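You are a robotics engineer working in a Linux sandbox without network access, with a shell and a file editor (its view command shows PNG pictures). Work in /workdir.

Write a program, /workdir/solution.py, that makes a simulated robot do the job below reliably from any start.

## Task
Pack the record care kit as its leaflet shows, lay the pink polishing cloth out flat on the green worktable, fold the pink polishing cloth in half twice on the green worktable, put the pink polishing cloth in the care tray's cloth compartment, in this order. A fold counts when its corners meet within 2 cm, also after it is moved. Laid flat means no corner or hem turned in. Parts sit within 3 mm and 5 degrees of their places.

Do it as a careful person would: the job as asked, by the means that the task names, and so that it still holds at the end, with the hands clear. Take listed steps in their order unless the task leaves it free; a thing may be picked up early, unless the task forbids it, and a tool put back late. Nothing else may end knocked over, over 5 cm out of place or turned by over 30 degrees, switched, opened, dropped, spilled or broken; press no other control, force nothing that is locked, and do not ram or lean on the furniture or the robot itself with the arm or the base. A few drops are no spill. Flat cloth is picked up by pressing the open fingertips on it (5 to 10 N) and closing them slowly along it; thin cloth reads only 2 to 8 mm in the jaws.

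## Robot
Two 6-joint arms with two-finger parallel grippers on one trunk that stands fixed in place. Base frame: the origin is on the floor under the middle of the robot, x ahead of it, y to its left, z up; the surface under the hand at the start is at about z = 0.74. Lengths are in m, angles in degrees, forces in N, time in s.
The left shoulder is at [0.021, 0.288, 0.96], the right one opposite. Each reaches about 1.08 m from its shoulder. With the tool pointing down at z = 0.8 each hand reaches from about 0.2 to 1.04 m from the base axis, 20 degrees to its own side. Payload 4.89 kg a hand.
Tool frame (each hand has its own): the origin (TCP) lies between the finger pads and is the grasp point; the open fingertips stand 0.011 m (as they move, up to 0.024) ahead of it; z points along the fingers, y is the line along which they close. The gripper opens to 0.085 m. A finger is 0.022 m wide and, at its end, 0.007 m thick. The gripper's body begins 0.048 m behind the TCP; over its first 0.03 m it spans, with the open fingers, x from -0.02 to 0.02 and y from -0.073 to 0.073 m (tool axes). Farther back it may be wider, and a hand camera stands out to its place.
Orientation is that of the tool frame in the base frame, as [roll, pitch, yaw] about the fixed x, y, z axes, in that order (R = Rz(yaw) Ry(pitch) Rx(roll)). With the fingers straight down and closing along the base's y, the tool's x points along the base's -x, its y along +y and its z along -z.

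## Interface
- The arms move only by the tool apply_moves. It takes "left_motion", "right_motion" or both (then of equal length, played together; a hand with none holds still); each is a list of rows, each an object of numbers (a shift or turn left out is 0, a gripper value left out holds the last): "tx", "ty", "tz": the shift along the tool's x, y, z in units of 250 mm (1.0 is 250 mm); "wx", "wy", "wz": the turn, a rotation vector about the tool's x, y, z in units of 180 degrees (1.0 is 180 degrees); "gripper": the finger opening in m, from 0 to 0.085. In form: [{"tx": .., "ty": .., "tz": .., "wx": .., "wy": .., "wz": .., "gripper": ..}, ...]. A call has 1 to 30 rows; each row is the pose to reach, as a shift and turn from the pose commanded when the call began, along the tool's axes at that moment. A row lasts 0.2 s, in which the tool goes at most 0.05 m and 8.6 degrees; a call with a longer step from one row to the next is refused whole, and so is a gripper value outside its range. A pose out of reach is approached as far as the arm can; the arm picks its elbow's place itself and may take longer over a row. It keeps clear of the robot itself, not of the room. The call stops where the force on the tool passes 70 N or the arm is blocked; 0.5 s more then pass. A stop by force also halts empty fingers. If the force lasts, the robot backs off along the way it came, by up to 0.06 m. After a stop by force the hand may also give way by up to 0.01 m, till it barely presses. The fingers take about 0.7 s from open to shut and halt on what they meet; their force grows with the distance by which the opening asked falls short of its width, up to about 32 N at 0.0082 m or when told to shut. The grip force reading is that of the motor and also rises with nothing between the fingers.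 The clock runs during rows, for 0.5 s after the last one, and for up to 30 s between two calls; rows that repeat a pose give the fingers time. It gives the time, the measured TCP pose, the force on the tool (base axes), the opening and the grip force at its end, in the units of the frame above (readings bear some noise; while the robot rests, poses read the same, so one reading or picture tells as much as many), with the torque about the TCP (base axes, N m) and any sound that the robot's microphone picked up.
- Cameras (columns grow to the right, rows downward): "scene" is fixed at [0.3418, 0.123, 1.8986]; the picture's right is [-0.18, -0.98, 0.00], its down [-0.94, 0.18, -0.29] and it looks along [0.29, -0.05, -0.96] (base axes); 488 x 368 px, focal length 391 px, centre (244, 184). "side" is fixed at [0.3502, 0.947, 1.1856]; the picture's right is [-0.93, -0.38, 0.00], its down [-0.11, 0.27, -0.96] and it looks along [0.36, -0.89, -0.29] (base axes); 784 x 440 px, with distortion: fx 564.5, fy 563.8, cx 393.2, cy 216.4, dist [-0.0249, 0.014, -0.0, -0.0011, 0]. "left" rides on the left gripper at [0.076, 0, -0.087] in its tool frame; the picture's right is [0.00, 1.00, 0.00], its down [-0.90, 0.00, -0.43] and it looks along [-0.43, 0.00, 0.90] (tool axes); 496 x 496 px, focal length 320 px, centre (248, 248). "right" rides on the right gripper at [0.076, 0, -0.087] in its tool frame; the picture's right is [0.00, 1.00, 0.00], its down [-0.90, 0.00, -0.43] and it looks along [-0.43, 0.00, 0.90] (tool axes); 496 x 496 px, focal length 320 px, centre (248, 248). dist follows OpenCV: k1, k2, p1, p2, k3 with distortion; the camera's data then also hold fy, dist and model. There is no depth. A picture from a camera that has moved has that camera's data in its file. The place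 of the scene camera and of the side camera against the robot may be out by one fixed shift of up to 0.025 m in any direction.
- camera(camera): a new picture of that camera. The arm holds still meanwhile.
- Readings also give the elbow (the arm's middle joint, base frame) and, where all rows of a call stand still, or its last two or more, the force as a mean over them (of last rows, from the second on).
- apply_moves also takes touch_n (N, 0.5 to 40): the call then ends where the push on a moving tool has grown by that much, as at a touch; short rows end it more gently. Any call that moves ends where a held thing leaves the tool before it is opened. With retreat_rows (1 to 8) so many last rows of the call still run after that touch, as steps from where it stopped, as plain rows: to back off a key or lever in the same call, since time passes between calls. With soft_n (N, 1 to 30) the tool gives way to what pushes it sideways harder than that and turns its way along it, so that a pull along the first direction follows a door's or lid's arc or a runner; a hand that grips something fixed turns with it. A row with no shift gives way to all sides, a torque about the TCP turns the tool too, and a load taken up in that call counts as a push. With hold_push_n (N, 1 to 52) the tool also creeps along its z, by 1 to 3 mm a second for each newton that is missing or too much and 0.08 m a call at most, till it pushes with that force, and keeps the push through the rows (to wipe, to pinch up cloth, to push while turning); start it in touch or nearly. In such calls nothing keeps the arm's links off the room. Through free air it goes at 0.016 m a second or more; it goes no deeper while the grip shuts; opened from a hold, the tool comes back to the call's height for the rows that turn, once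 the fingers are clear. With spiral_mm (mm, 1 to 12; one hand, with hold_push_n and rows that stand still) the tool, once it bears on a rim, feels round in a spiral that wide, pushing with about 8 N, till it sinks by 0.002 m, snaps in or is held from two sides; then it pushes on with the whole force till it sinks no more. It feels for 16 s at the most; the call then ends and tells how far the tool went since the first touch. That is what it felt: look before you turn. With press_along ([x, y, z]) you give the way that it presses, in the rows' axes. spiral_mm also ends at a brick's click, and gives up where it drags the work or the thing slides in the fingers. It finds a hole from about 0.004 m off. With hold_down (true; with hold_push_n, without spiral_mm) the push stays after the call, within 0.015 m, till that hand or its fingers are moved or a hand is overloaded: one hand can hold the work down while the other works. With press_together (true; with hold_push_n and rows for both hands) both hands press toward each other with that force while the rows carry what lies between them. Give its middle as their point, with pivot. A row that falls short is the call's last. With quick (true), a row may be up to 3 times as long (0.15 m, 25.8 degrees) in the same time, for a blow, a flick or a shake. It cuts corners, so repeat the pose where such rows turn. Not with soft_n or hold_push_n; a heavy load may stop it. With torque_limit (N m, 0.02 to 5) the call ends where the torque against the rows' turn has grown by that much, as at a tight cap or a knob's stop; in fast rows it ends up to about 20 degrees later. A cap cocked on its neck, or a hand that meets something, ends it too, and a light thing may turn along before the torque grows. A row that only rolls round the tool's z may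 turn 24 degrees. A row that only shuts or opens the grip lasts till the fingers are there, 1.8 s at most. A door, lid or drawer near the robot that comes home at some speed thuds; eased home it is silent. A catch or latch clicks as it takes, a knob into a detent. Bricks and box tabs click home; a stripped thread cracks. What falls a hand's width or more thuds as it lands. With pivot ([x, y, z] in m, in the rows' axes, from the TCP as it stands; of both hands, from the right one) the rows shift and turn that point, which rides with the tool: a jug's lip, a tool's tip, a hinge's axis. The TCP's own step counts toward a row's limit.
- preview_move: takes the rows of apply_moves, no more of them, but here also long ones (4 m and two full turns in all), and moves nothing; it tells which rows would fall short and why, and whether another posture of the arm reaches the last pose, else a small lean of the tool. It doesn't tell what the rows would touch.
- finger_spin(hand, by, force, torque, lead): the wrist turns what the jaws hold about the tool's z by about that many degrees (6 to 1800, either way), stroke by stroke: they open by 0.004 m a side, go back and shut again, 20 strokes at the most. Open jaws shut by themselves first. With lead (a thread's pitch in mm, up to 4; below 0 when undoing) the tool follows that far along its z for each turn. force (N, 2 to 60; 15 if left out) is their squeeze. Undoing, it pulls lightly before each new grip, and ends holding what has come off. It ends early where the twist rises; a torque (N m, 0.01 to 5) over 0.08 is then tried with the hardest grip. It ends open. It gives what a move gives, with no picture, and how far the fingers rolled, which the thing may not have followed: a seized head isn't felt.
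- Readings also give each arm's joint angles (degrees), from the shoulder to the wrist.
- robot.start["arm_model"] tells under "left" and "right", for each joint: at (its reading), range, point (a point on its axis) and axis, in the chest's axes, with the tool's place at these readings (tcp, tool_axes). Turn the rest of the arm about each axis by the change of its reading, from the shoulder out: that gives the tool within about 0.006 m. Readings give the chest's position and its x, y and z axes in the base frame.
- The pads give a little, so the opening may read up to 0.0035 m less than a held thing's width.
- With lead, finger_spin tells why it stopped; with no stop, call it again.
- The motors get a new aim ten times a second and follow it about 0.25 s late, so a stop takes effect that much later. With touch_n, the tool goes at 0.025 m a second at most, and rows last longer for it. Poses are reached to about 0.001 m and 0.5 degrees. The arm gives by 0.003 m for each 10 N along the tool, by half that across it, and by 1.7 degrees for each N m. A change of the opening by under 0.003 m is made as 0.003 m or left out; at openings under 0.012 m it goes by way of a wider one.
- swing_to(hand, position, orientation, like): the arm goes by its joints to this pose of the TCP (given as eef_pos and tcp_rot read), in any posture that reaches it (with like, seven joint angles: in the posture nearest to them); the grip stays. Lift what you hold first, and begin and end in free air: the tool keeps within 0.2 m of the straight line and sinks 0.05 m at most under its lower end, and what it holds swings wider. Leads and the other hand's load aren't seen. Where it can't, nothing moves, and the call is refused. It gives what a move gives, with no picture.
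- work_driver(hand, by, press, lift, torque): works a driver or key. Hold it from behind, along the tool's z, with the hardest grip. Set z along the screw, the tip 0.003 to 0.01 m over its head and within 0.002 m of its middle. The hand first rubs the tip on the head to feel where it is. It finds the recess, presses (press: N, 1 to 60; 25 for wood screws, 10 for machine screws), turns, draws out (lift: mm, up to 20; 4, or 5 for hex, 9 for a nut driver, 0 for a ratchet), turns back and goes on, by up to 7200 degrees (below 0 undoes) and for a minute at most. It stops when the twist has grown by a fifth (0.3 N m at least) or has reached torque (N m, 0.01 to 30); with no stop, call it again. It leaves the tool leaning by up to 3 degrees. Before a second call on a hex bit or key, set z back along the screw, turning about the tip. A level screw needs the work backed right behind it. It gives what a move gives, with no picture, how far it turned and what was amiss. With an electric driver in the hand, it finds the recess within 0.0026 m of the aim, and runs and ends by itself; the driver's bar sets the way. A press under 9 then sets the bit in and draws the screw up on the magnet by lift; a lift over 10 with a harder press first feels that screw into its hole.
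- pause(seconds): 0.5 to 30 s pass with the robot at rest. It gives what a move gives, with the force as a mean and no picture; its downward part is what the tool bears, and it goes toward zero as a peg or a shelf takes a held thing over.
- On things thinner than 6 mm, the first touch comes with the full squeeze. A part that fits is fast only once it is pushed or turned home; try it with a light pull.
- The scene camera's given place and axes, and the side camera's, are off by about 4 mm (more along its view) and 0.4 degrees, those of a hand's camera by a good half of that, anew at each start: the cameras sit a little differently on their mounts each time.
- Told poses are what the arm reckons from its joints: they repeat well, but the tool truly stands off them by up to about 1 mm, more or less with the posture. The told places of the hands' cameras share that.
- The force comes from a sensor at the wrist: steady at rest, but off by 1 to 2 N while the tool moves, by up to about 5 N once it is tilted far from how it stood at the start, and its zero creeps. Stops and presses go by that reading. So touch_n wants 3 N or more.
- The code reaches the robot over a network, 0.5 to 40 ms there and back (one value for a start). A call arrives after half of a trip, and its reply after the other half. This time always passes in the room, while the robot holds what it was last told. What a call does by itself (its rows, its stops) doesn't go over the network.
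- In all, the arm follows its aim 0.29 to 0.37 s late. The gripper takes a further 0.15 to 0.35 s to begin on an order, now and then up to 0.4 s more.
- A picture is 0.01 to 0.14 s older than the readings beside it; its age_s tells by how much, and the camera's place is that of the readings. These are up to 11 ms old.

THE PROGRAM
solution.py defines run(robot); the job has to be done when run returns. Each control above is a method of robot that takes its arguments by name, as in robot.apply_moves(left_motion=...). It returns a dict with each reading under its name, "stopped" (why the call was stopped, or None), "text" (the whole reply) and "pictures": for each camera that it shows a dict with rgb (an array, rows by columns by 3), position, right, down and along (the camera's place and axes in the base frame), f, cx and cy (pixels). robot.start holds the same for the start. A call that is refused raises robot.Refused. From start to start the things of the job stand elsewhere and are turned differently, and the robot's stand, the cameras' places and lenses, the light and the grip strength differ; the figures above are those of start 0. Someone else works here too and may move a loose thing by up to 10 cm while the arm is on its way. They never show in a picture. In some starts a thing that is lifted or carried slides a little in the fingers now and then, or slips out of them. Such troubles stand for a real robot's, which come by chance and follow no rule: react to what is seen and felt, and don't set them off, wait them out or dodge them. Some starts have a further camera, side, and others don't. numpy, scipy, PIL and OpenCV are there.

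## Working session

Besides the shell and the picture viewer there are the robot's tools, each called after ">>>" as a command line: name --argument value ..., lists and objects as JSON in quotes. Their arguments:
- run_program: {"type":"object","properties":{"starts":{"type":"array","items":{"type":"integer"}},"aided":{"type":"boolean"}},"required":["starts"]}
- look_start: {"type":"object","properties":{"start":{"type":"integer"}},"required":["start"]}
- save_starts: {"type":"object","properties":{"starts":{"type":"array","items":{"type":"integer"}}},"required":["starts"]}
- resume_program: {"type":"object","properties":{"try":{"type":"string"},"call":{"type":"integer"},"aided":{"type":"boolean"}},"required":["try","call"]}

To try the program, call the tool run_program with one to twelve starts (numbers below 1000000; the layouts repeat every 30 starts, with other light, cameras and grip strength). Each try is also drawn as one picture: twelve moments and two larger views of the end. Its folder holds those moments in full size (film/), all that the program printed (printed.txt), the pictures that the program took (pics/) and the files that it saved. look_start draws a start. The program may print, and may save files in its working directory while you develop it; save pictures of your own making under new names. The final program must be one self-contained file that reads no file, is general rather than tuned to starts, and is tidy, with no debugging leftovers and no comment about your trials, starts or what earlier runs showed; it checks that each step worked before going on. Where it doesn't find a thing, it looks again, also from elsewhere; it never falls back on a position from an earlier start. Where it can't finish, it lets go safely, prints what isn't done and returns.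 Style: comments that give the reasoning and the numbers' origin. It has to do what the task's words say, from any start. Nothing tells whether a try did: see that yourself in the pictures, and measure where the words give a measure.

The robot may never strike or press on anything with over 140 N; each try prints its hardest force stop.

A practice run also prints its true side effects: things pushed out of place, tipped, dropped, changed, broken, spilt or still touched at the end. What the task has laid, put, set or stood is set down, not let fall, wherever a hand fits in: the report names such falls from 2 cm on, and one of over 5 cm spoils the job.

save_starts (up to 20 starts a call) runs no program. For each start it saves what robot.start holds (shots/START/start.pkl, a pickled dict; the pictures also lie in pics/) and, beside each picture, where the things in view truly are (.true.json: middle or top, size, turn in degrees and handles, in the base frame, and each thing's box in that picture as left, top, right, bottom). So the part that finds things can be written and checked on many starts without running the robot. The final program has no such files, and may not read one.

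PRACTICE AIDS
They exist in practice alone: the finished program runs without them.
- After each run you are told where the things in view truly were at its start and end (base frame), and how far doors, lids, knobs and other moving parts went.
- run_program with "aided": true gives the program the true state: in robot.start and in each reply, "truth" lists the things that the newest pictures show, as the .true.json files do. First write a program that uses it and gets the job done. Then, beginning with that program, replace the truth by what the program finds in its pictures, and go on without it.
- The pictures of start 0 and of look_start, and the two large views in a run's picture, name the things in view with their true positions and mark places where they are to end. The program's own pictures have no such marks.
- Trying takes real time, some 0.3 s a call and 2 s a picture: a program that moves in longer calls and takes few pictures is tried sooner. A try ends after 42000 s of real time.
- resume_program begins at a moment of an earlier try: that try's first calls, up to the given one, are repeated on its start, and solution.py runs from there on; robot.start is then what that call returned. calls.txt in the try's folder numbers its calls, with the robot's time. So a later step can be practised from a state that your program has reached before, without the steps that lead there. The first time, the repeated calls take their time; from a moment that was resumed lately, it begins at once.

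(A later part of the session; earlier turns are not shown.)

```bash
cd /workdir; cat src/62_hands.py src/60_outline.py
```

```text
# ------------------------------------------------------------------------------------------------
# Handling cloth
# ------------------------------------------------------------------------------------------------

AHEAD, LEFT = np.eye(2)
SIDES = {"left": LEFT, "right": -LEFT}
ASIDE = {"left": tool([0.42, 0.62, 1.02]), "right": tool([0.45, -0.30, 1.02])}
LIGHT_PRESS = 7.0                   # the middle of what the job's notes give for a pinch
FIRM_PRESS = 17.0
CLOSING_STEP = 0.012
GIVE = 0.00038                      # per newton: the arm's 0.3 mm, and a little for pads and cloth
FULL_STRETCH = 0.98                 # beyond this the elbow is so straight that moves fall short

# A way to take the cloth: the tool's pose with its fingertips on the ground, and the opening it starts from.
Pinch = collections.namedtuple("Pinch", "frame opening")


def level(vector, z=0.0):
    return np.array([*vector[:2], z])


def tip_of(frame):
    return apply(frame, [0, 0, fingertip(0.0)])


def with_tip(point, yaw=0.0, lean=(0.0, 0.0)):
    """Like tool(), but with the shut fingertips at the point."""
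    frame = tool(np.zeros(3), yaw, lean)
    return shifted(frame, point - tip_of(frame))


def pinch_at(point, yaw, opening, lean, ground):
    rotation = tool(np.zeros(3), yaw, lean)[:3, :3]
    rise = abs(rotation[2, :2]) @ [0.011, opening / 2 + 0.007]
    return Pinch(pose(level(point, ground + rise) - rotation[:, 2] * fingertip(opening), rotation), opening)


def trailing(length, drag, low=0.006):
    """Marks for laying down a cloth that hangs that far, and dragging it on by that much.

    A cloth dragged over the ground sags so that it spans about 1 - height^2 of its length. On that
    parabola it stays taut: its lower edge trails instead of being tucked under, and it doesn't arch.
    """
    return [(low + (length - low) * height, (length + drag - 0.012) * (1 - height ** 2))
            for height in np.linspace(1, 0, 11)] + [(low, length + drag)]


class ClothHands:
    """Looks at the cloth, takes it, lays it and lets it go."""

    def __init__(self, bench):
        self.bench, self.arms = bench, bench.arms
        self.plan = Plan((0.15, -0.30), (1.15, 0.80), 0.005)
        self.bare = None            # the cells of the plan where nothing but the cloth lies on the table
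        self.far_x = None           # where the shelf begins
        self.spot = None            # the middle of the place where the cloth is laid out
        self.place = None           # where it was last seen or laid

    def rise(self):
        # An arm that is folded up close to the trunk only comes free forward.
        for ahead in (0.0, 0.06):
            low = {hand: at_height(shifted(frame, level(ahead * AHEAD)), SAFE_Z)
                   for hand, frame in self.arms.aim.items() if frame[2, 3] < SAFE_Z - 0.005}
            if low:
                self.arms.move(**low)

    def aside(self, hand):
        """Out of the other hand's way and view. If that one bars the way, it goes first."""
        for mover in (hand, OTHER[hand], hand):
            if dist(self.arms.aim[hand][:3, 3], ASIDE[hand][:3, 3]) > 0.05:
                self.arms.travel(**{mover: ASIDE[mover]})

    def view_of(self, point, height, stances=(("right", 0), ("right", -115), ("left", 0), ("left", 90))):
        """A view from above by the first hand and yaw that reach; the right camera is the calibrated one."""
        for hand, yaw in stances:
            frame = overlook(point, height, yaw)
            if self.arms.stretch(hand, frame) < FULL_STRETCH:
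                break
        self.rise()
        self.aside(OTHER[hand])
        self.arms.travel(grip={hand: WIDE_OPEN}, **{hand: frame})
        return self.bench.look(hand)

    def survey(self):
        """Map the bare table left of the tray, and choose a spot with room that both hands reach."""
        bare = np.zeros(self.plan.shape, bool)
        for point in ((0.55, 0.10), (0.70, 0.25), (0.66, 0.46)):
            view = self.view_of(point, 0.46, [("left", 90)])
            image, seen = self.plan.straighten(view, np.maximum(view.odds("table"), pink_in(view)), TABLE_Z)
            bare |= seen & (image > 0.5)
            cloth = Outline.find(view)
            self.place = cloth.middle if cloth else self.place
        self.bare = ndimage.binary_opening(ndimage.binary_fill_holes(ndimage.binary_closing(bare, iterations=2)),
                                           iterations=3)
        if not self.bare.any():
            raise GiveUp("no bare table was found for the cloth")
        # The shelf overhangs the table's far edge by 50 mm.
        self.far_x = self.plan.points[self.bare][:, 0].max() - 0.06
        free = self.bare & (self.plan.points[..., 0] < self.far_x - 0.03)
        for part, frame in self.bench.places().items():
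            # A hand's camera sticks out by 0.1 m, low enough to meet a bottle.
            free &= dist(self.plan.points, part.middle(frame)[:2]) > part.radius + 0.07 * (part.height > 0.05)
        room = ndimage.distance_transform_cdt(np.pad(free, 1))[1:-1, 1:-1] * self.plan.cell
        # 50 mm all round the flat cloth is enough. Of such places the one toward the right arm is taken.
        merit = 10 * np.minimum(room, CLOTH_SIDE / 2 + 0.05) - dist(self.plan.points, [0.58, 0.0])
        self.spot = self.plan.place(np.unravel_index(merit.argmax(), merit.shape))

    def see(self, heights=(0.40, 0.44, 0.48), z=TABLE_Z + 0.002):
        """The cloth's whole outline. If it isn't where it was, the table is searched."""
        aims = [self.spot + shift for shift in ([0, 0], [0.15, 0.2], [-0.1, 0.2], [0, -0.3], [0, -0.6])]
        for aim in aims if self.place is None else [self.place] + aims:
            for height in heights:
                aim = np.array([np.clip(aim[0], 0.42, min(self.far_x - 0.12, 0.86)), aim[1]])
                cloth = Outline.find(self.view_of(aim, height), z)
                if cloth is None:
                    break
                aim = self.place = cloth.middle
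                if cloth.real.all():
                    break
            if cloth is not None:
                return cloth
        raise GiveUp("the cloth was not found")

    def ground_at(self, point):
        """The height of what lies under the cloth there."""
        if outside(TRAY_SIZE, apply(inverse(self.bench.tray), level(point))) < 0:
            return POCKET_FLOOR
        return TABLE_Z if self.plan.read(self.bare, point) > 0.5 else BOARD_Z

    def is_clear(self, hand, frame, opening):
        """Whether the arm reaches this pose, and the hand there is clear of all but the table and the cloth."""
        points = apply(frame, hand_points(opening)) + 0.005 * UP
        low = points[points[:, 2] < BOARD_Z, :2]
        return (self.arms.stretch(hand, frame) < FULL_STRETCH and dist(frame[:2, 3], self.arms.axis[hand]) > 0.29
                and all(self.plan.read(self.bare, point) > 0.5 for point in low[::5])
                and points[:, 0].max() < self.far_x and self.bench.clearance(points) > 0.003)

    def pinches(self, hand, yaw, ways, roll=(0.0, 0.0), ground=TABLE_Z):
        """A pinch for each (point, opening), leaning along the pads if reach or room ask for it; or None."""
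        for lean in (0, 8, -8, 16, -16, 24, -24):
            pinches = [pinch_at(point, yaw, opening, roll + lean * toward(yaw), ground) for point, opening in ways]
            if all(self.is_clear(hand, *pinch) for pinch in pinches):
                return pinches
        return None

    def reaching(self, hand, point, yaw, lean=(0.0, 0.0)):
        """The pose with the fingertips at the point, leaning toward the arm's shoulder as far as its reach needs."""
        for angle in range(0, 42, 2):
            frame = with_tip(point, yaw, lean + angle * unit(self.arms.axis[hand] - point[:2]))
            if self.arms.stretch(hand, frame) < FULL_STRETCH - 0.01:
                break
        return frame

    def yaws_for(self, hand, point, yaw, goal, turn):
        """Those of the jaws' two like yaws from which the wrist can go on to the goal, turning that much."""
        slack, slack_later = self.arms.slack_yaw(hand, point), self.arms.slack_yaw(hand, goal)
        options = slack + wrap(yaw + np.array([0, 180]) - slack)
        return [option for option in options
                if max(abs(option - slack), abs(option + turn - slack_later)) < WRIST_RANGE - 10]

    def tip(self, hand):
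        return tip_of(self.arms.aim[hand])

    def yaw(self, hand):
        return self.arms.split(hand, self.arms.aim[hand])[1]

    def lean(self, hand):
        return -left_of(np.degrees(self.arms.split(hand, self.arms.aim[hand])[0][:2]))

    def holds(self, *hands):
        """Empty jaws shut to 0.4 mm or less; cloth keeps them 0.7 mm apart or more."""
        return all(0.0006 < self.arms.gap(hand) < 0.016 for hand in hands)

    def approach(self, **pinches):
        """Bring the hands over these pinches; a hand that has none makes way."""
        self.rise()
        if len(pinches) == 1:
            self.aside(OTHER[next(iter(pinches))])
        else:
            # A hand that is over the cloth makes way first, so that the two come in from their own sides.
            self.arms.travel(**{hand: shifted(pinches[hand].frame, level(0.08 * SIDES[hand], 0.16)) for hand in HANDS})
        return self.arms.travel(grip={hand: pinch.opening for hand, pinch in pinches.items()},
                                **{hand: shifted(pinch.frame, 0.10 * UP) for hand, pinch in pinches.items()})

    def set_down(self, **pinches):
        """Lower the open fingertips till they all but touch."""
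        def above(hand, height):
            return shifted(pinches[hand].frame, height * UP)

        return (self.arms.move(grip={hand: pinch.opening for hand, pinch in pinches.items()}, settle=2,
                               **{hand: above(hand, 0.03) for hand in pinches})
                and self.arms.play({hand: [above(hand, height) for height in (0.015, 0.006, 0.003, 0.003)]
                                    for hand in pinches}))

    def lift(self, hands, height):
        return self.arms.move(settle=1, **{hand: shifted(self.arms.pose(hand), height * UP) for hand in hands})

    def press(self, hands, force):
        """Bear down steadily, by aiming as much lower as the arm gives. hold_push_n hunts at such forces."""
        for _ in range(3):
            missing = {hand: force - self.arms.force(hand)[2] for hand in hands}
            if max(map(abs, missing.values())) > 2.0:
                self.arms.play({hand: [shifted(self.arms.aim[hand], -GIVE * missing[hand] * UP)] * 3
                                for hand in hands}, sprung=True)

    def close(self, hands, firmly=False, drift=(0.0, 0.0)):
        """Press with the open fingertips, and close them in steps.

        Pressed firmly, a lower layer is gathered as much as the upper one. With a drift, the hand follows
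        the closing that way, so that the finger on that side stays where it is.
        """
        # Cloth that slides from under a finger ends the call, so it is taken up again where it stopped.
        for _ in range(3):
            if firmly:
                self.press(hands, FIRM_PRESS)
            count = max(5, round(max(map(self.arms.gap, hands)) / CLOSING_STEP * (2 if any(drift) else 1)))
            tracks, steps = {}, {}
            for hand in hands:
                gaps = np.linspace(self.arms.gap(hand), 0, count + 1)
                steps[hand] = [None] * 3 + list(gaps[1:] * (gaps[1:] > 0.012))
                tracks[hand] = [self.arms.aim[hand]] * (3 + count)
                if firmly or any(drift):
                    # The fingers begin a row later than the arm, and their tips advance as they close.
                    steps[hand] += [None] * 3
                    tracks[hand] = [shifted(self.arms.aim[hand], level((gaps[0] - gap) / 2 * np.array(drift),
                                                                       firmly * 0.6 * (fingertip(gap) - fingertip(gaps[0]))))
                                    for gap in np.pad(np.maximum(gaps, 0.006), (3, 2), "edge")]
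            self.arms.play(tracks, steps, **{"sprung": True} if firmly else {"hold_push_n": LIGHT_PRESS})
            if not self.arms.reply["stopped"]:
                break
        # Friction on the table may stall the fingers; they finish as the hand comes off it.
        self.lift(hands, 0.010)

    def take(self, manner=None, **choices):
        """Each hand tries its list of pinches till it has cloth; tell whether all then have."""
        if not all(choices.values()) or not self.approach(**{hand: pinches[0] for hand, pinches in choices.items()}):
            return False
        for pinches in zip(*choices.values()):
            empty = {hand: pinch for hand, pinch in zip(choices, pinches) if not self.holds(hand)}
            if self.set_down(**empty):
                self.close(empty, **manner or {})
            if self.holds(*choices):
                return True
        return False

    def drape(self, hands, way, marks, lean=0.0, ground=TABLE_Z, **pace):
        """Lower what hangs from the hands while they move that way, so that it lies out behind them.

        The marks give the fingertips' height over the ground and the way they have gone by then.
        A hand that is lower than the other stays that much lower.
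        """
        tracks, top = {}, max(self.tip(hand)[2] for hand in hands)
        for hand in hands:
            start, yaw = self.tip(hand) + (ground - top) * UP, self.yaw(hand)
            splay = left_of(way) * (self.lean(hand) @ left_of(way))
            tracks[hand] = [self.reaching(hand, start + level(way * run, height), yaw, splay + lean * way)
                            for height, run in marks]
        return self.arms.move(**{"step": 0.035, **pace}, **tracks) and self.holds(*hands)

    def unpinch(self, hands, opening):
        """Open the fingers while they press, which draws the pinched pleat flat again."""
        openings = [None] * 3 + list(np.linspace(0.016, opening, 4))
        self.arms.play({hand: [backed_off(self.arms.aim[hand], fingertip(gap or 0.0) - fingertip(0.0)) for gap in openings]
                        for hand in hands}, {hand: openings for hand in hands}, hold_push_n=4.0)

    def let_go(self, *hands):
        """Open close over the ground, and draw the fingers out along their length."""
        for _ in range(4):
            heights = {hand: self.tip(hand)[2] - self.ground_at(self.tip(hand)[:2]) for hand in hands if self.holds(hand)}
            high = {hand: shifted(self.arms.aim[hand], (0.015 - height) * UP) for hand, height in heights.items() if height > 0.028}
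            if high:
                self.arms.move(step=0.025, **high)
        self.arms.set_grip(**{hand: max(self.arms.gap(hand), 0.022) for hand in hands})
        self.arms.move(step=0.025, **{hand: backed_off(self.arms.aim[hand], 0.05) for hand in hands})

# ------------------------------------------------------------------------------------------------
# Seeing the cloth
# ------------------------------------------------------------------------------------------------

CLOTH_SIDE = 0.255

# A pointed place of the outline: where its flanks meet, its bisector (pointing off the cloth), its angle,
# the chance that it is one of the cloth's four own corners, and how far round the outline it lies.
Corner = collections.namedtuple("Corner", "tip out angle chance run")


def left_of(vector):
    return np.stack([-vector[..., 1], vector[..., 0]], -1)


def pink_in(view):
    red, green, blue = np.moveaxis(view.smooth + 10, -1, 0)
    return (red > 1.3 * green) & (blue > 0.95 * green) & (red > 1.15 * blue) & (view.clear > 0)


class Outline:
    """The outline of the pink cloth in a view, as points 1 mm apart, anticlockwise on a level plane.

    The cloth is plain, and neither hems nor layers show on it, so all is read from this outline.
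    """

    def __init__(self, view, pixels, z):
        self.view, self.z = view, z
        points = view.on_plane(pixels, z)[:, :2]
        self.area = cv2.contourArea(points.astype(np.float32), oriented=True)
        order = slice(None, None, 1 if self.area > 0 else -1)
        points, self.area = points[order], abs(self.area)
        real = view.sample(cv2.erode(view.clear, np.ones((7, 7)), borderValue=0), pixels[order]) > 0.99
        points = ndimage.gaussian_filter1d(points, 1.0, axis=0, mode="wrap")
        run = np.concatenate([[0], np.cumsum(dist(points[1:], points[:-1]))])
        marks = np.arange(0, run[-1], 0.001)
        self.points = np.column_stack([np.interp(marks, run, values) for values in points.T])
        self.real = np.interp(marks, run, real) > 0.99      # false along the fingers and the picture's border
        self.middle = (self.points.min(0) + self.points.max(0)) / 2

    @classmethod
    def find(cls, view, z=TABLE_Z + 0.002):
        """The largest pink patch in the view, or None. The kit's red and purple parts are far smaller."""
        pink = ndimage.binary_opening(ndimage.binary_fill_holes(pink_in(view)), iterations=1)
        borders, _ = cv2.findContours(pink.astype(np.uint8), cv2.RETR_EXTERNAL, cv2.CHAIN_APPROX_NONE)
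        outlines = [cls(view, border[:, 0].astype(float), z) for border in borders if len(border) > 100]
        return max((outline for outline in outlines if outline.area > 0.003), key=lambda o: o.area, default=None)

    def flank(self, index, way):
        """The 30 mm that leave that point: their middle, their direction, and two signs of a fold there.

        A hem lies flat. A fold is round, so its rim has another sheen than the rest and shades the table.
        """
        points = self.points.take(index + way * np.arange(5, 30), 0, mode="wrap")
        middle = points.mean(0)
        direction = np.linalg.svd(points - middle, full_matrices=False)[2][0]
        direction *= np.sign(direction @ (points[-1] - points[0]))

        def colour(first, last):
            strip = points[3:, None] + way * left_of(direction) * np.arange(first, last + 1)[:, None] / 1000
            pixels = self.view.project(np.insert(strip, 2, self.z, axis=2))
            return np.log(self.view.sample(self.view.smooth, pixels) + 10).mean(1)

        sheen = abs(np.median((colour(3, 5) - colour(10, 16)) @ [1, -1, 0]))
        return middle, direction, sheen, np.median((colour(-22, -14) - colour(-6, -3)).mean(1))

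    def corners(self):
        """The pointed places of the outline."""
        back, ahead = (unit(np.roll(self.points, shift, 0) - self.points) for shift in (18, -18))
        bend = np.degrees(np.arctan2((left_of(-back) * ahead).sum(1), (-back * ahead).sum(1)))
        seen = ndimage.minimum_filter1d(self.real, 41, mode="wrap")
        found = []
        for index in np.flatnonzero((bend == ndimage.maximum_filter1d(bend, 31, mode="wrap")) & (bend > 35) & seen):
            (p, q), (a, b), sheens, shades = zip(self.flank(index, -1), self.flank(index, 1))
            angle, out = angle_between(a, b), -unit(a + b)
            near = self.points.take(index + np.arange(-10, 11), 0, mode="wrap")
            tip = near[(near @ out).argmax()]
            if 30 < angle < 150:
                crossing = p + a * ((q - p) @ left_of(b)) / (a @ left_of(b))
                tip = crossing if dist(crossing, tip) < 0.005 else tip
            # Where a fold ends in a hem the angle is 90 degrees or more, so the sharper, the likelier a corner.
            # The weights are a logistic fit to some 700 labelled points.
            odds = np.exp(1.65 - 0.037 * max(angle, 60) - 0.79 * np.log(max(sheens) + 0.01) - 4.7 * max(max(shades), 0))
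            found.append(Corner(tip, out, angle, odds / (1 + odds), index / 1000))
        return found

    def between(self, a, b):
        """The shorter way along the outline from one corner to another."""
        return abs(wrap(a.run - b.run, len(self.points) / 1000))

    def quad(self):
        """The four outermost points, anticlockwise, for a cloth that lies as a rectangle."""
        box = cv2.boxPoints(cv2.minAreaRect((1000 * self.points).astype(np.float32)))
        outward = toward(bearing(box[1] - box[0]) + 45 + 90 * np.arange(4)).T
        tips = self.points[(self.points @ outward.T).argmax(0)]
        return tips + 0.0015 * outward       # blur rounds off that much

    def tip(self, out):
        """That one of these four which points that way."""
        return self.quad()[(self.quad() @ out).argmax()]

    def axis(self, near):
        """The direction of that pair of its sides which runs nearest to the given one."""
        sides = np.roll(self.quad(), -1, 0) - self.quad()
        ways = unit([sides[0] - sides[2], sides[1] - sides[3], sides[2] - sides[0], sides[3] - sides[1]])
        return ways[(ways @ near).argmax()]

    def edge(self, out):
        """The middle of the side that faces that way: its outermost point within a finger's width.

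        A rolled corner or a ripple shortens the side at one end, so the middle is taken from the nearest
        chord behind it that has the cloth's full length.
        """
        outward, along = self.points @ out, self.points @ left_of(out)
        chords = {depth: along[abs(outward.max() - outward - depth) < 0.003] for depth in np.arange(0.02, 0.11, 0.01)}
        depth = min((depth for depth in chords if len(chords[depth])),
                    key=lambda depth: abs(np.ptp(chords[depth]) - CLOTH_SIDE) + 0.03 * depth)
        middle = (chords[depth].min() + chords[depth].max()) / 2
        return middle * left_of(out) + out * outward[abs(along - middle) < 0.011].max()

    def prong(self, near):
        """What sticks out farthest across a heap's length, on the side that is nearer to that point."""
        middle = self.points.mean(0)
        across = np.linalg.svd(self.points - middle, full_matrices=False)[2][1]
        across *= np.sign(across @ (near - middle))
        tip = self.points[(self.points @ across).argmax()]
        return min(self.corners() + [None], key=lambda corner: dist(corner.tip, tip) if corner else 0.02) \
            or Corner(tip, across, 180, 0.0, 0.0)

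    def spans(self):
        """Its extent along its two axes, the smaller first."""
        return np.sort([np.ptp(self.points @ self.axis(way)) for way in np.eye(2)])

    def sides(self):
        return dist(self.quad(), np.roll(self.quad(), -1, 0))
```

```bash
cd /workdir; cat src/00_head.py src/10_arms.py src/64_flatten.py
```

```text
"""Pack the record care kit, lay the polishing cloth flat, fold it twice and stow it.

Lengths are in metres and angles in degrees; poses are 4 x 4 matrices in the base frame.
"""
import collections
import copy
import functools
import itertools

import cv2
import numpy as np
from scipy import ndimage, optimize
from scipy.spatial.transform import Rotation

HANDS = ("left", "right")
OTHER = {"left": "right", "right": "left"}
UP = np.array([0.0, 0.0, 1.0])


class GiveUp(Exception):
    """A step cannot be finished; the message says what is left undone."""


# ------------------------------------------------------------------------------------------------
# Geometry
# ------------------------------------------------------------------------------------------------

def unit(vector):
    vector = np.asarray(vector, float)
    return vector / np.maximum(np.linalg.norm(vector, axis=-1, keepdims=True), 1e-12)


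def dist(a, b):
    return np.linalg.norm(np.asarray(a) - np.asarray(b), axis=-1)


def wrap(angle, period=360.0):
    return (angle + period / 2) % period - period / 2


def bearing(vector):
    return np.degrees(np.arctan2(vector[1], vector[0]))


def toward(angle):
    """The level unit vector with that bearing, as (x, y)."""
    return np.array([np.cos(np.radians(angle)), np.sin(np.radians(angle))])


def spin(axis, angle):
    return Rotation.from_rotvec(unit(axis) * np.radians(angle)).as_matrix()


def angle_between(a, b):
    return np.degrees(np.arccos(np.clip(unit(a) @ unit(b), -1.0, 1.0)))


def swing(a, b):
    """The smallest rotation that takes direction a to direction b."""
    axis = np.cross(a, b)
    return spin(axis if np.linalg.norm(axis) > 1e-9 else [1, 0, 0], angle_between(a, b))


def pose(position, rotation=np.eye(3)):
    result = np.eye(4)
    result[:3, :3], result[:3, 3] = rotation, position
    return result


def shifted(frame, shift):
    return pose(frame[:3, 3] + shift, frame[:3, :3])


def at_height(frame, z):
    return pose([*frame[:2, 3], z], frame[:3, :3])


def apply(frame, points):
    return np.asarray(points) @ frame[:3, :3].T + frame[:3, 3]


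def inverse(frame):
    return pose(-frame[:3, :3].T @ frame[:3, 3], frame[:3, :3].T)


def nudged(frame, change):
    """The frame shifted by change[:3] and turned about its own origin by the vector change[3:]."""
    return pose(frame[:3, 3] + change[:3], Rotation.from_rotvec(change[3:]).as_matrix() @ frame[:3, :3])


def turn_between(a, b):
    return np.degrees(Rotation.from_matrix(a[:3, :3].T @ b[:3, :3]).magnitude())


# ------------------------------------------------------------------------------------------------
# Arms
# ------------------------------------------------------------------------------------------------

DOWN = np.diag([-1.0, 1.0, -1.0])   # fingers down, closing along y, camera on the robot's side
WIDE_OPEN = 0.085
# Lengths read off arm_model. The wrist lies beside the plane of upper arm and forearm.
SHOULDER_Z, ARM_LENGTH, WRIST_OFFSET, WRIST_LINK, WRIST_TO_TCP = 0.96, 0.425 + 0.392, 0.133, 0.100, 0.242
WRIST_RANGE = 168.0                 # the last joint has +-175 degrees


def tool(position, yaw=0.0, lean=(0.0, 0.0)):
    """Fingers down, turned by yaw; lean is a level vector (degrees long) that the body tips toward."""
    return pose(position, spin([-lean[1], lean[0], 0], np.hypot(*lean)) @ spin(UP, yaw) @ DOWN)


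def fingertip(opening):
    """How far the fingertips stand ahead of the TCP: 11 mm open, 24 mm shut, on a 57 mm link's arc."""
    link = 0.05715
    return 0.024 - link * (0.9957 - np.sqrt(1 - ((opening / 2 - 0.0053) / link) ** 2))


class Arms:
    """Moves the hands through base-frame poses. Rows count from the last commanded pose, so that is kept."""

    def __init__(self, robot):
        self.robot = robot
        self.reply = robot.start
        self.axis = {hand: np.array(robot.start["arm_model"][hand]["point"][0][:2]) for hand in HANDS}
        self.aim = {hand: self.pose(hand) for hand in HANDS}

    def pose(self, hand):
        rotation = Rotation.from_euler("xyz", self.reply[hand + "_tcp_rot"], degrees=True)
        return pose(self.reply[hand + "_eef_pos"], rotation.as_matrix())

    def gap(self, hand):
        return self.reply[hand + "_finger_gap"]

    def force(self, hand):
        return np.array(self.reply[hand + "_ft_force"])

    def slack_yaw(self, hand, position):
        """The yaw at which the wrist's last joint is in the middle of its range there."""
        reach = np.asarray(position)[:2] - self.axis[hand]
        beside = np.degrees(np.arcsin(min(WRIST_OFFSET / np.linalg.norm(reach), 0.9)))
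        return bearing(reach) + (beside if hand == "left" else -beside)

    def stretch(self, hand, frame):
        """The share of their joint length that upper arm and forearm have to span for this tool pose."""
        wrist = apply(frame, [0, 0, -WRIST_TO_TCP])
        radius = np.sqrt(max(dist(wrist[:2], self.axis[hand]) ** 2 - WRIST_OFFSET ** 2, 0))
        # The link before the wrist lies in the arm's plane, square to the tool.
        link = WRIST_LINK * unit([-frame[2, 2], frame[:2, 2] @ toward(self.slack_yaw(hand, wrist))])
        return dist([radius, wrist[2] - SHOULDER_Z], link) / ARM_LENGTH

    def split(self, hand, frame):
        """A tool pose's lean (a rotation vector) and its yaw, unwrapped into the wrist's range."""
        lean = swing(UP, -frame[:3, 2])
        middle = self.slack_yaw(hand, frame[:3, 3])
        yaw = bearing(-(lean.T @ frame[:3, 0]))
        return Rotation.from_matrix(lean).as_rotvec(), middle + wrap(yaw - middle)

    def wrist_allows(self, hand, frame):
        return abs(self.split(hand, frame)[1] - self.slack_yaw(hand, frame[:3, 3])) < WRIST_RANGE

    def rows_needed(self, hand, start, goal, step, turn):
        (lean_a, yaw_a), (lean_b, yaw_b) = self.split(hand, start), self.split(hand, goal)
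        sweep = np.degrees(dist(lean_a, lean_b)), abs(yaw_b - yaw_a)
        angle = np.hypot(*sweep) + 0.4 * min(sweep)
        return max(1, int(np.ceil(max(dist(start[:3, 3], goal[:3, 3]) / step, angle / turn))))

    def line(self, hand, start, goal, count):
        """Poses on the straight way to the goal; the yaw goes round the way that the wrist can."""
        (lean_a, yaw_a), (lean_b, yaw_b) = self.split(hand, start), self.split(hand, goal)
        return [pose(start[:3, 3] + s * (goal[:3, 3] - start[:3, 3]),
                     Rotation.from_rotvec(lean_a + s * (lean_b - lean_a)).as_matrix()
                     @ spin(UP, yaw_a + s * (yaw_b - yaw_a)) @ DOWN)
                for s in np.arange(1, count + 1) / count]

    def route(self, goals, step=0.048, turn=8.2):
        """For each hand, poses through its list of goals; both hands reach each goal together."""
        goals = {hand: way if isinstance(way, list) else [way] for hand, way in goals.items()}
        tracks = {hand: [self.aim[hand]] for hand in goals}
        for leg in zip(*goals.values()):
            count = max(self.rows_needed(hand, tracks[hand][-1], goal, step, turn)
                        for hand, goal in zip(goals, leg))
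            for hand, goal in zip(goals, leg):
                tracks[hand] += self.line(hand, tracks[hand][-1], goal, count)
        return {hand: track[1:] for hand, track in tracks.items()}

    def rows(self, hand, track, openings=None):
        rows = []
        for index, frame in enumerate(track):
            change = inverse(self.aim[hand]) @ frame
            values = [*change[:3, 3] / 0.25, *Rotation.from_matrix(change[:3, :3]).as_rotvec() / np.pi]
            rows.append(dict(zip(("tx", "ty", "tz", "wx", "wy", "wz"), map(float, values))))
            if openings is not None and openings[index] is not None:
                rows[-1]["gripper"] = float(np.clip(openings[index], 0.0, WIDE_OPEN))
        return rows

    def play(self, tracks, grip=None, sprung=False, **options):
        """Run the tracks, a pose a row, and tell whether they were run to their end.

        grip gives a hand's opening: one value for all rows, or a list with one for each.
        With sprung the hands are meant to bear on something, and stay short of their poses.
        """
        count = len(next(iter(tracks.values())))
        openings = {hand: value if isinstance(value, list) else [value] * count
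                    for hand, value in (grip or {}).items()}
        for first in range(0, count, 30):
            chunk = slice(first, first + 30)
            motions = {hand + "_motion": self.rows(hand, track[chunk], openings.get(hand, [None] * count)[chunk])
                       for hand, track in tracks.items()}
            self.reply = self.robot.apply_moves(**motions, **options)
            goals = {hand: track[chunk][-1] for hand, track in tracks.items()}
            if sprung and not self.reply["stopped"]:
                self.aim.update(goals)
                continue
            # A row that falls short ends the call without notice, so the poses are compared.
            arrived = not self.reply["stopped"] and all(
                dist(self.pose(hand)[:3, 3], goal[:3, 3]) < 0.006 and turn_between(self.pose(hand), goal) < 3
                for hand, goal in goals.items())
            # The commanded pose is never told. Readings scatter round it by 0.5 mm, so after a plain
            # move it is put halfway between goal and reading, and errors die away instead of adding up.
            for hand, goal in goals.items():
                plain = arrived and "hold_push_n" not in options
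                self.aim[hand] = self.line(hand, goal, self.pose(hand), 2)[0] if plain else self.pose(hand)
            if not arrived:
                return False
        return True

    def move(self, grip=None, step=0.048, turn=8.2, settle=0, options=None, **goals):
        """Straight moves through the given poses (left=..., right=...), then `settle` rows at rest."""
        tracks = {hand: track + track[-1:] * settle for hand, track in self.route(goals, step, turn).items()}
        return self.play(tracks, grip, **(options or {}))

    def travel(self, grip=None, **goals):
        """A brisk move through free air, with a row at rest so that a picture can follow."""
        return self.move(grip, step=0.075, turn=20.0, settle=1, options={"quick": True}, **goals)

    def set_grip(self, **openings):
        return self.play({hand: [self.aim[hand]] for hand in openings}, openings)

    def can_reach(self, **goals):
        """Whether the hands would get through these poses, by the robot's own preview."""
        tracks = self.route(goals, step=0.25, turn=60.0)
        reply = self.robot.preview_move(**{hand + "_motion": self.rows(hand, track)
                                           for hand, track in tracks.items()})
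        return not any("fall short" in key for key in reply)


# ------------------------------------------------------------------------------------------------
# Laying the cloth flat
# ------------------------------------------------------------------------------------------------

# A corner pinch's distance behind the tip, and its opening. Astride the corner, the fingers stand on the
# table and buckle up all that lies between them. On top of it, they gather the upper layer alone.
ASTRIDE, ON_TOP = (0.013, 0.060), (0.028, 0.046)
HANG_Z = TABLE_Z + 0.34             # from here the cloth hangs free, whichever points are held
HEM_APART = CLOTH_SIDE - 0.022       # the fingertips' distance with a hem just straight between them
# The hands' heights and ways as they lay the spread cloth down, one pair a row. They start briskly, so that the
# lower corners swing back before they land and aren't run over; they end slowly, so that the cloth isn't thrown.
SWEEP = ((0.225, 0.085), (0.175, 0.165), (0.125, 0.215), (0.100, 0.242), (0.075, 0.266), (0.050, 0.287),
         (0.025, 0.304), (0.006, 0.317), (0.006, 0.330))
FLATTEN_ROUNDS = 36

# For each hand its pinches and its final yaw, and the way in which the hands move as they lay the cloth down.
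Spread = collections.namedtuple("Spread", "pinches yaws way")


def lies_flat(cloth, share=0.955):
    """Whether the outline has that share of the cloth's area, its sides' length and four square corners.

    Ripples take up to 5 % off the area, a hem turned in by a finger's width 8 %. A corner turned in
    leaves two blunt ones, and hems that are rolled toward a corner make it pointed.
    """
    square = [corner.tip for corner in cloth.corners() if 60 < corner.angle < 110]
    return (cloth.area > share * CLOTH_SIDE ** 2 and cloth.sides().min() > (share - 0.005) * CLOTH_SIDE
            and all(any(dist(tip, point) < 0.008 for tip in square) for point in cloth.quad()))


class Flattener(ClothHands):
    """Opens the cloth by hanging it from two corners and dragging it down onto the table."""

    def __init__(self, bench):
        super().__init__(bench)
        self.tried = []             # places where the hands have just been; other corners go before these
        self.untouched = True       # whether the cloth still lies as it was found
        self.stuck = False          # whether the last spreading opened the cloth no further

    @property
    def landing(self):
        """Where a corner is drawn to: the spot's corner nearest to the right arm."""
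        return self.spot - [0.10, 0.09]

    def worth(self, corner):
        return corner.chance * 0.4 ** sum(dist(corner.tip, point) < 0.04 for point in self.tried)

    def facing(self, corner):
        return unit(self.landing - corner.tip) @ corner.out

    def pairs(self, cloth, corners):
        """Pairs of corners with their worth as the two ends of a hem, best first."""
        rated = []
        for a, b in itertools.combinations(corners, 2):
            apart = dist(a.tip, b.tip) / CLOTH_SIDE
            # A hem in sight is no longer than the cloth's side; hung by a diagonal, the cloth stays doubled.
            fit = 0.04 if apart > 1.06 else apart ** 1.5 * (1.0 if cloth.between(a, b) < 1.07 * CLOTH_SIDE else 0.15)
            if apart > 0.35:
                rated.append((self.worth(a) * self.worth(b) * fit, a, b))
        return sorted(rated, key=lambda entry: -entry[0])

    def pinches_for(self, hand, corner, yaw):
        ways = (ON_TOP, ASTRIDE) if self.stuck and corner.angle > 75 else (ASTRIDE, ON_TOP)
        fingers = [corner.tip - 0.016 * corner.out + side * left_of(corner.out) for side in (-0.035, 0.035)]
        return self.pinches(hand, yaw, [(corner.tip - depth * corner.out, opening) for depth, opening in ways],
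                            ground=max(map(self.ground_at, fingers)))

    def hanging(self, way, apart, yaws, z):
        """Both hands' poses over the end of the spot from which the cloth is laid that way."""
        middle = self.spot + 0.015 * AHEAD - way * (CLOTH_SIDE / 2 + 0.055)
        return {hand: self.reaching(hand, level(middle + SIDES[hand] * apart / 2, z), yaws[hand]) for hand in HANDS}

    def plan_spread(self, cloth, **corners):
        """How to spread the cloth by these two corners, or None if the arms can't take them."""
        across = corners["left"].tip - corners["right"].tip
        apart, heading = np.linalg.norm(across), bearing(across)
        # The wrists meet unless the right hand is well beside the left arm, or far behind the left hand.
        beside = heading - bearing(corners["left"].tip - self.arms.axis["left"])
        if heading > 120 or apart < np.interp(beside, (25, 40, 65), (0.235, 0.20, 0.14), left=1):
            return None
        # The cloth stays on the side of the hem where it lies now, so that its corners aren't turned over.
        way = AHEAD * np.sign((cloth.points.mean(0) - corners["right"].tip) @ left_of(across))
        pinches, yaws = {}, {}
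        for hand, side in SIDES.items():
            corner = corners[hand]
            turn = 90 - heading + wrap(bearing(way + side) - bearing(corner.out) - 90 + heading)
            for yaw in self.yaws_for(hand, corner.tip, bearing(-corner.out), self.spot + CLOTH_SIDE / 2 * side, turn):
                camera_between = toward(yaw) @ unit(across) * side[1] > 0.3
                if not pinches.get(hand) and (apart > 0.21 or not camera_between):
                    pinches[hand], yaws[hand] = self.pinches_for(hand, corner, yaw), yaw + turn
            if not pinches.get(hand) or self.ground_at(corner.tip) > TABLE_Z:
                return None
        return Spread(pinches, yaws, way)

    def spread(self, pinches, yaws, way):
        """Lift two corners, draw them apart till the cloth is taut, and lay it down; tell whether that went well."""
        def apart():
            return dist(*map(self.tip, HANDS))

        taut_z, laid = TABLE_Z + CLOTH_SIDE + 0.03, False
        if not self.take(**pinches):
            self.tried += [pinches[hand][0].frame[:2, 3] for hand in HANDS if not self.holds(hand)]
        elif self.lift(HANDS, 0.12) and self.arms.move(**self.hanging(way, apart() - 0.01, yaws, HANG_Z)):
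            taut = not self.arms.move(step=0.005, options={"touch_n": 3}, **self.hanging(way, HEM_APART, yaws, HANG_Z))
            laid = (self.holds(*HANDS) and self.arms.move(**self.hanging(way, apart() - 0.005 * taut, yaws, taut_z))
                    and self.drape(HANDS, way, SWEEP, step=0.13, turn=20.0, settle=1, options={"quick": True}))
        if laid:
            self.unpinch(HANDS, 0.050)
            self.place, self.tried = self.spot, [self.tip(hand)[:2] for hand in HANDS]
        # If one hand has lost its corner on the way, the other lays the cloth out alone.
        holding = [hand for hand in HANDS if self.holds(hand)]
        if len(holding) == 1 and self.tip(holding[0])[2] > TABLE_Z + 0.05:
            self.let_go(OTHER[holding[0]])
            self.arms.move(**{OTHER[holding[0]]: at_height(self.arms.aim[OTHER[holding[0]]], SAFE_Z + 0.1)})
            self.aside(OTHER[holding[0]])
            self.draw(holding[0], self.yaw(holding[0]), hang=True)
        else:
            self.let_go(*HANDS)
        return laid

    def slack_way(self, cloth):
        """The direction, toward the spot, of that middle line which ripples have shortened more."""
        way = min(map(cloth.axis, (AHEAD, LEFT)), key=lambda out: (cloth.edge(out) - cloth.edge(-out)) @ out)
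        return way if way @ (self.spot - cloth.middle) > 0 else -way

    def smooth(self, cloth, way, length=0.035):
        """Drag the cloth on under the open fingertips, by the middle of the hem that faces that way.

        A hem sags between the hands that hold its ends, and that leaves a ridge behind it.
        """
        out = cloth.axis(way)
        hem = cloth.edge(out) - 0.005 * out
        for hand in sorted(HANDS, key=lambda hand: abs(dist(hem, self.arms.axis[hand]) - 0.65)):
            ends = self.pinches(hand, wrap(bearing(out), 180), [(hem, WIDE_OPEN), (hem + length * out, WIDE_OPEN)])
            if ends and self.approach(**{hand: ends[0]}) and self.set_down(**{hand: ends[0]}):
                self.press([hand], LIGHT_PRESS)
                self.arms.move(step=0.007, options={"sprung": True},
                               **{hand: shifted(self.arms.aim[hand], level(length * out))})
                self.lift([hand], 0.03)
                return

    def draw(self, hand, yaw, hang):
        """Bring the held corner to the landing with the rest trailing behind, low or after hanging it free."""
        start = self.spot + [0.12, 0.11 if hand == "left" else -0.02] if hang else self.tip(hand)[:2]
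        way = unit(self.landing - start)
        path = [shifted(self.arms.aim[hand], 0.06 * UP), self.reaching(hand, level(start, HANG_Z), yaw)] if hang else []
        path += [self.reaching(hand, level(self.landing - back * way, TABLE_Z + z), yaw)
                 for back, z in ((0.03, 0.02), (0.0, 0.006))]
        if self.arms.move(step=0.035, **{hand: path}):
            self.place, self.tried = self.landing - 0.13 * way, [self.landing]
        else:
            self.tried.append(start)
        self.let_go(hand)

    def pull(self, corner):
        """Draw one corner to where the right hand has room for it; tell whether a hand could get at it.

        Dragged outward over the table, the cloth unrolls. A corner that faces elsewhere would be dragged
        over the heap, so then the cloth is hung up and laid down afresh.
        """
        away = self.landing - corner.tip
        hang = np.linalg.norm(away) < 0.08 or self.facing(corner) < -0.45 or self.ground_at(corner.tip) > TABLE_Z
        turn = wrap(bearing(-AHEAD - LEFT if hang else away) - bearing(corner.out))
        for hand in HANDS:
            for yaw in self.yaws_for(hand, corner.tip, bearing(-corner.out), self.landing, turn):
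                pinches = self.pinches_for(hand, corner, yaw)
                if not pinches:
                    continue
                if self.take(**{hand: pinches}):
                    self.draw(hand, yaw + turn, hang)
                else:
                    self.tried.append(corner.tip)
                    self.let_go(hand)
                return True
        return False

    def choose_spread(self, cloth, pulled):
        """The plan for the best pair of corners that the arms can take. After a pull any fair pair will do."""
        pairs = self.pairs(cloth, cloth.corners())
        plans = (self.plan_spread(cloth, left=left, right=right) for worth, a, b in pairs
                 if worth >= (0.15 if pulled else 0.4) * pairs[0][0] for left, right in ((a, b), (b, a)))
        return next(filter(None, plans), None)

    def pull_best(self, cloth):
        """Pull the most promising corner that a hand can get at, or else the middle of a side.

        A cloth that was let fall lies in pleats along the heap's length; drawn across them, it opens most.
        """
        corners = sorted(cloth.corners(), key=lambda corner: -self.worth(corner) * (1.3 + self.facing(corner)))
        if self.untouched:
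            corners, self.untouched = [cloth.prong(self.landing)] + corners, False
        blunt = [Corner(cloth.edge(out), out, 180, 0.0, 0.0) for out in (-AHEAD, LEFT, -LEFT, AHEAD)]
        if not any(map(self.pull, corners + blunt)):
            raise GiveUp("no hand gets at the cloth")

    def lay_flat(self):
        """Work at the cloth till it lies flat, and return its outline."""
        share, misses, last, laid_toward = 0.0, 0, None, None
        for round_number in range(FLATTEN_ROUNDS):
            cloth = self.see()
            # Much handling leaves creases that don't lie down again, so a little more is allowed for them.
            if lies_flat(cloth, np.interp(round_number, (5, 14), (0.955, 0.93))):
                return cloth
            before, share = share, cloth.area / CLOTH_SIDE ** 2
            self.stuck = not self.stuck and share < 1.1 * before < 0.7
            # Hands and fingers need 25 mm of bare table round a corner, so an open cloth is kept off the board.
            crowding = self.spot[1] - CLOTH_SIDE / 2 - cloth.points[:, 1].min()
            if last == "spread" and share > 0.82 or last == "pull" and share > 0.88:
                self.smooth(cloth, laid_toward if last == "spread" else self.slack_way(cloth))
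                last = "smooth"
                continue
            if last != "shift" and share > 0.6 and 0.012 < crowding < 0.07:
                self.smooth(cloth, LEFT, crowding + 0.015)
                last = "shift"
                continue
            # A heap hides its hems, so it is drawn out first; so is a cloth that twice wouldn't be spread.
            pulled = last in ("pull", "shift")
            plan = self.choose_spread(cloth, pulled) if misses < 2 and (pulled or share > 0.45) else None
            if plan is None:
                self.pull_best(cloth)
                misses, last = 0, "pull"
            elif self.spread(*plan):
                misses, last, laid_toward = 0, "spread", plan.way
            else:
                misses, last = misses + 1, "miss"
        raise GiveUp("the cloth could not be laid flat")
```

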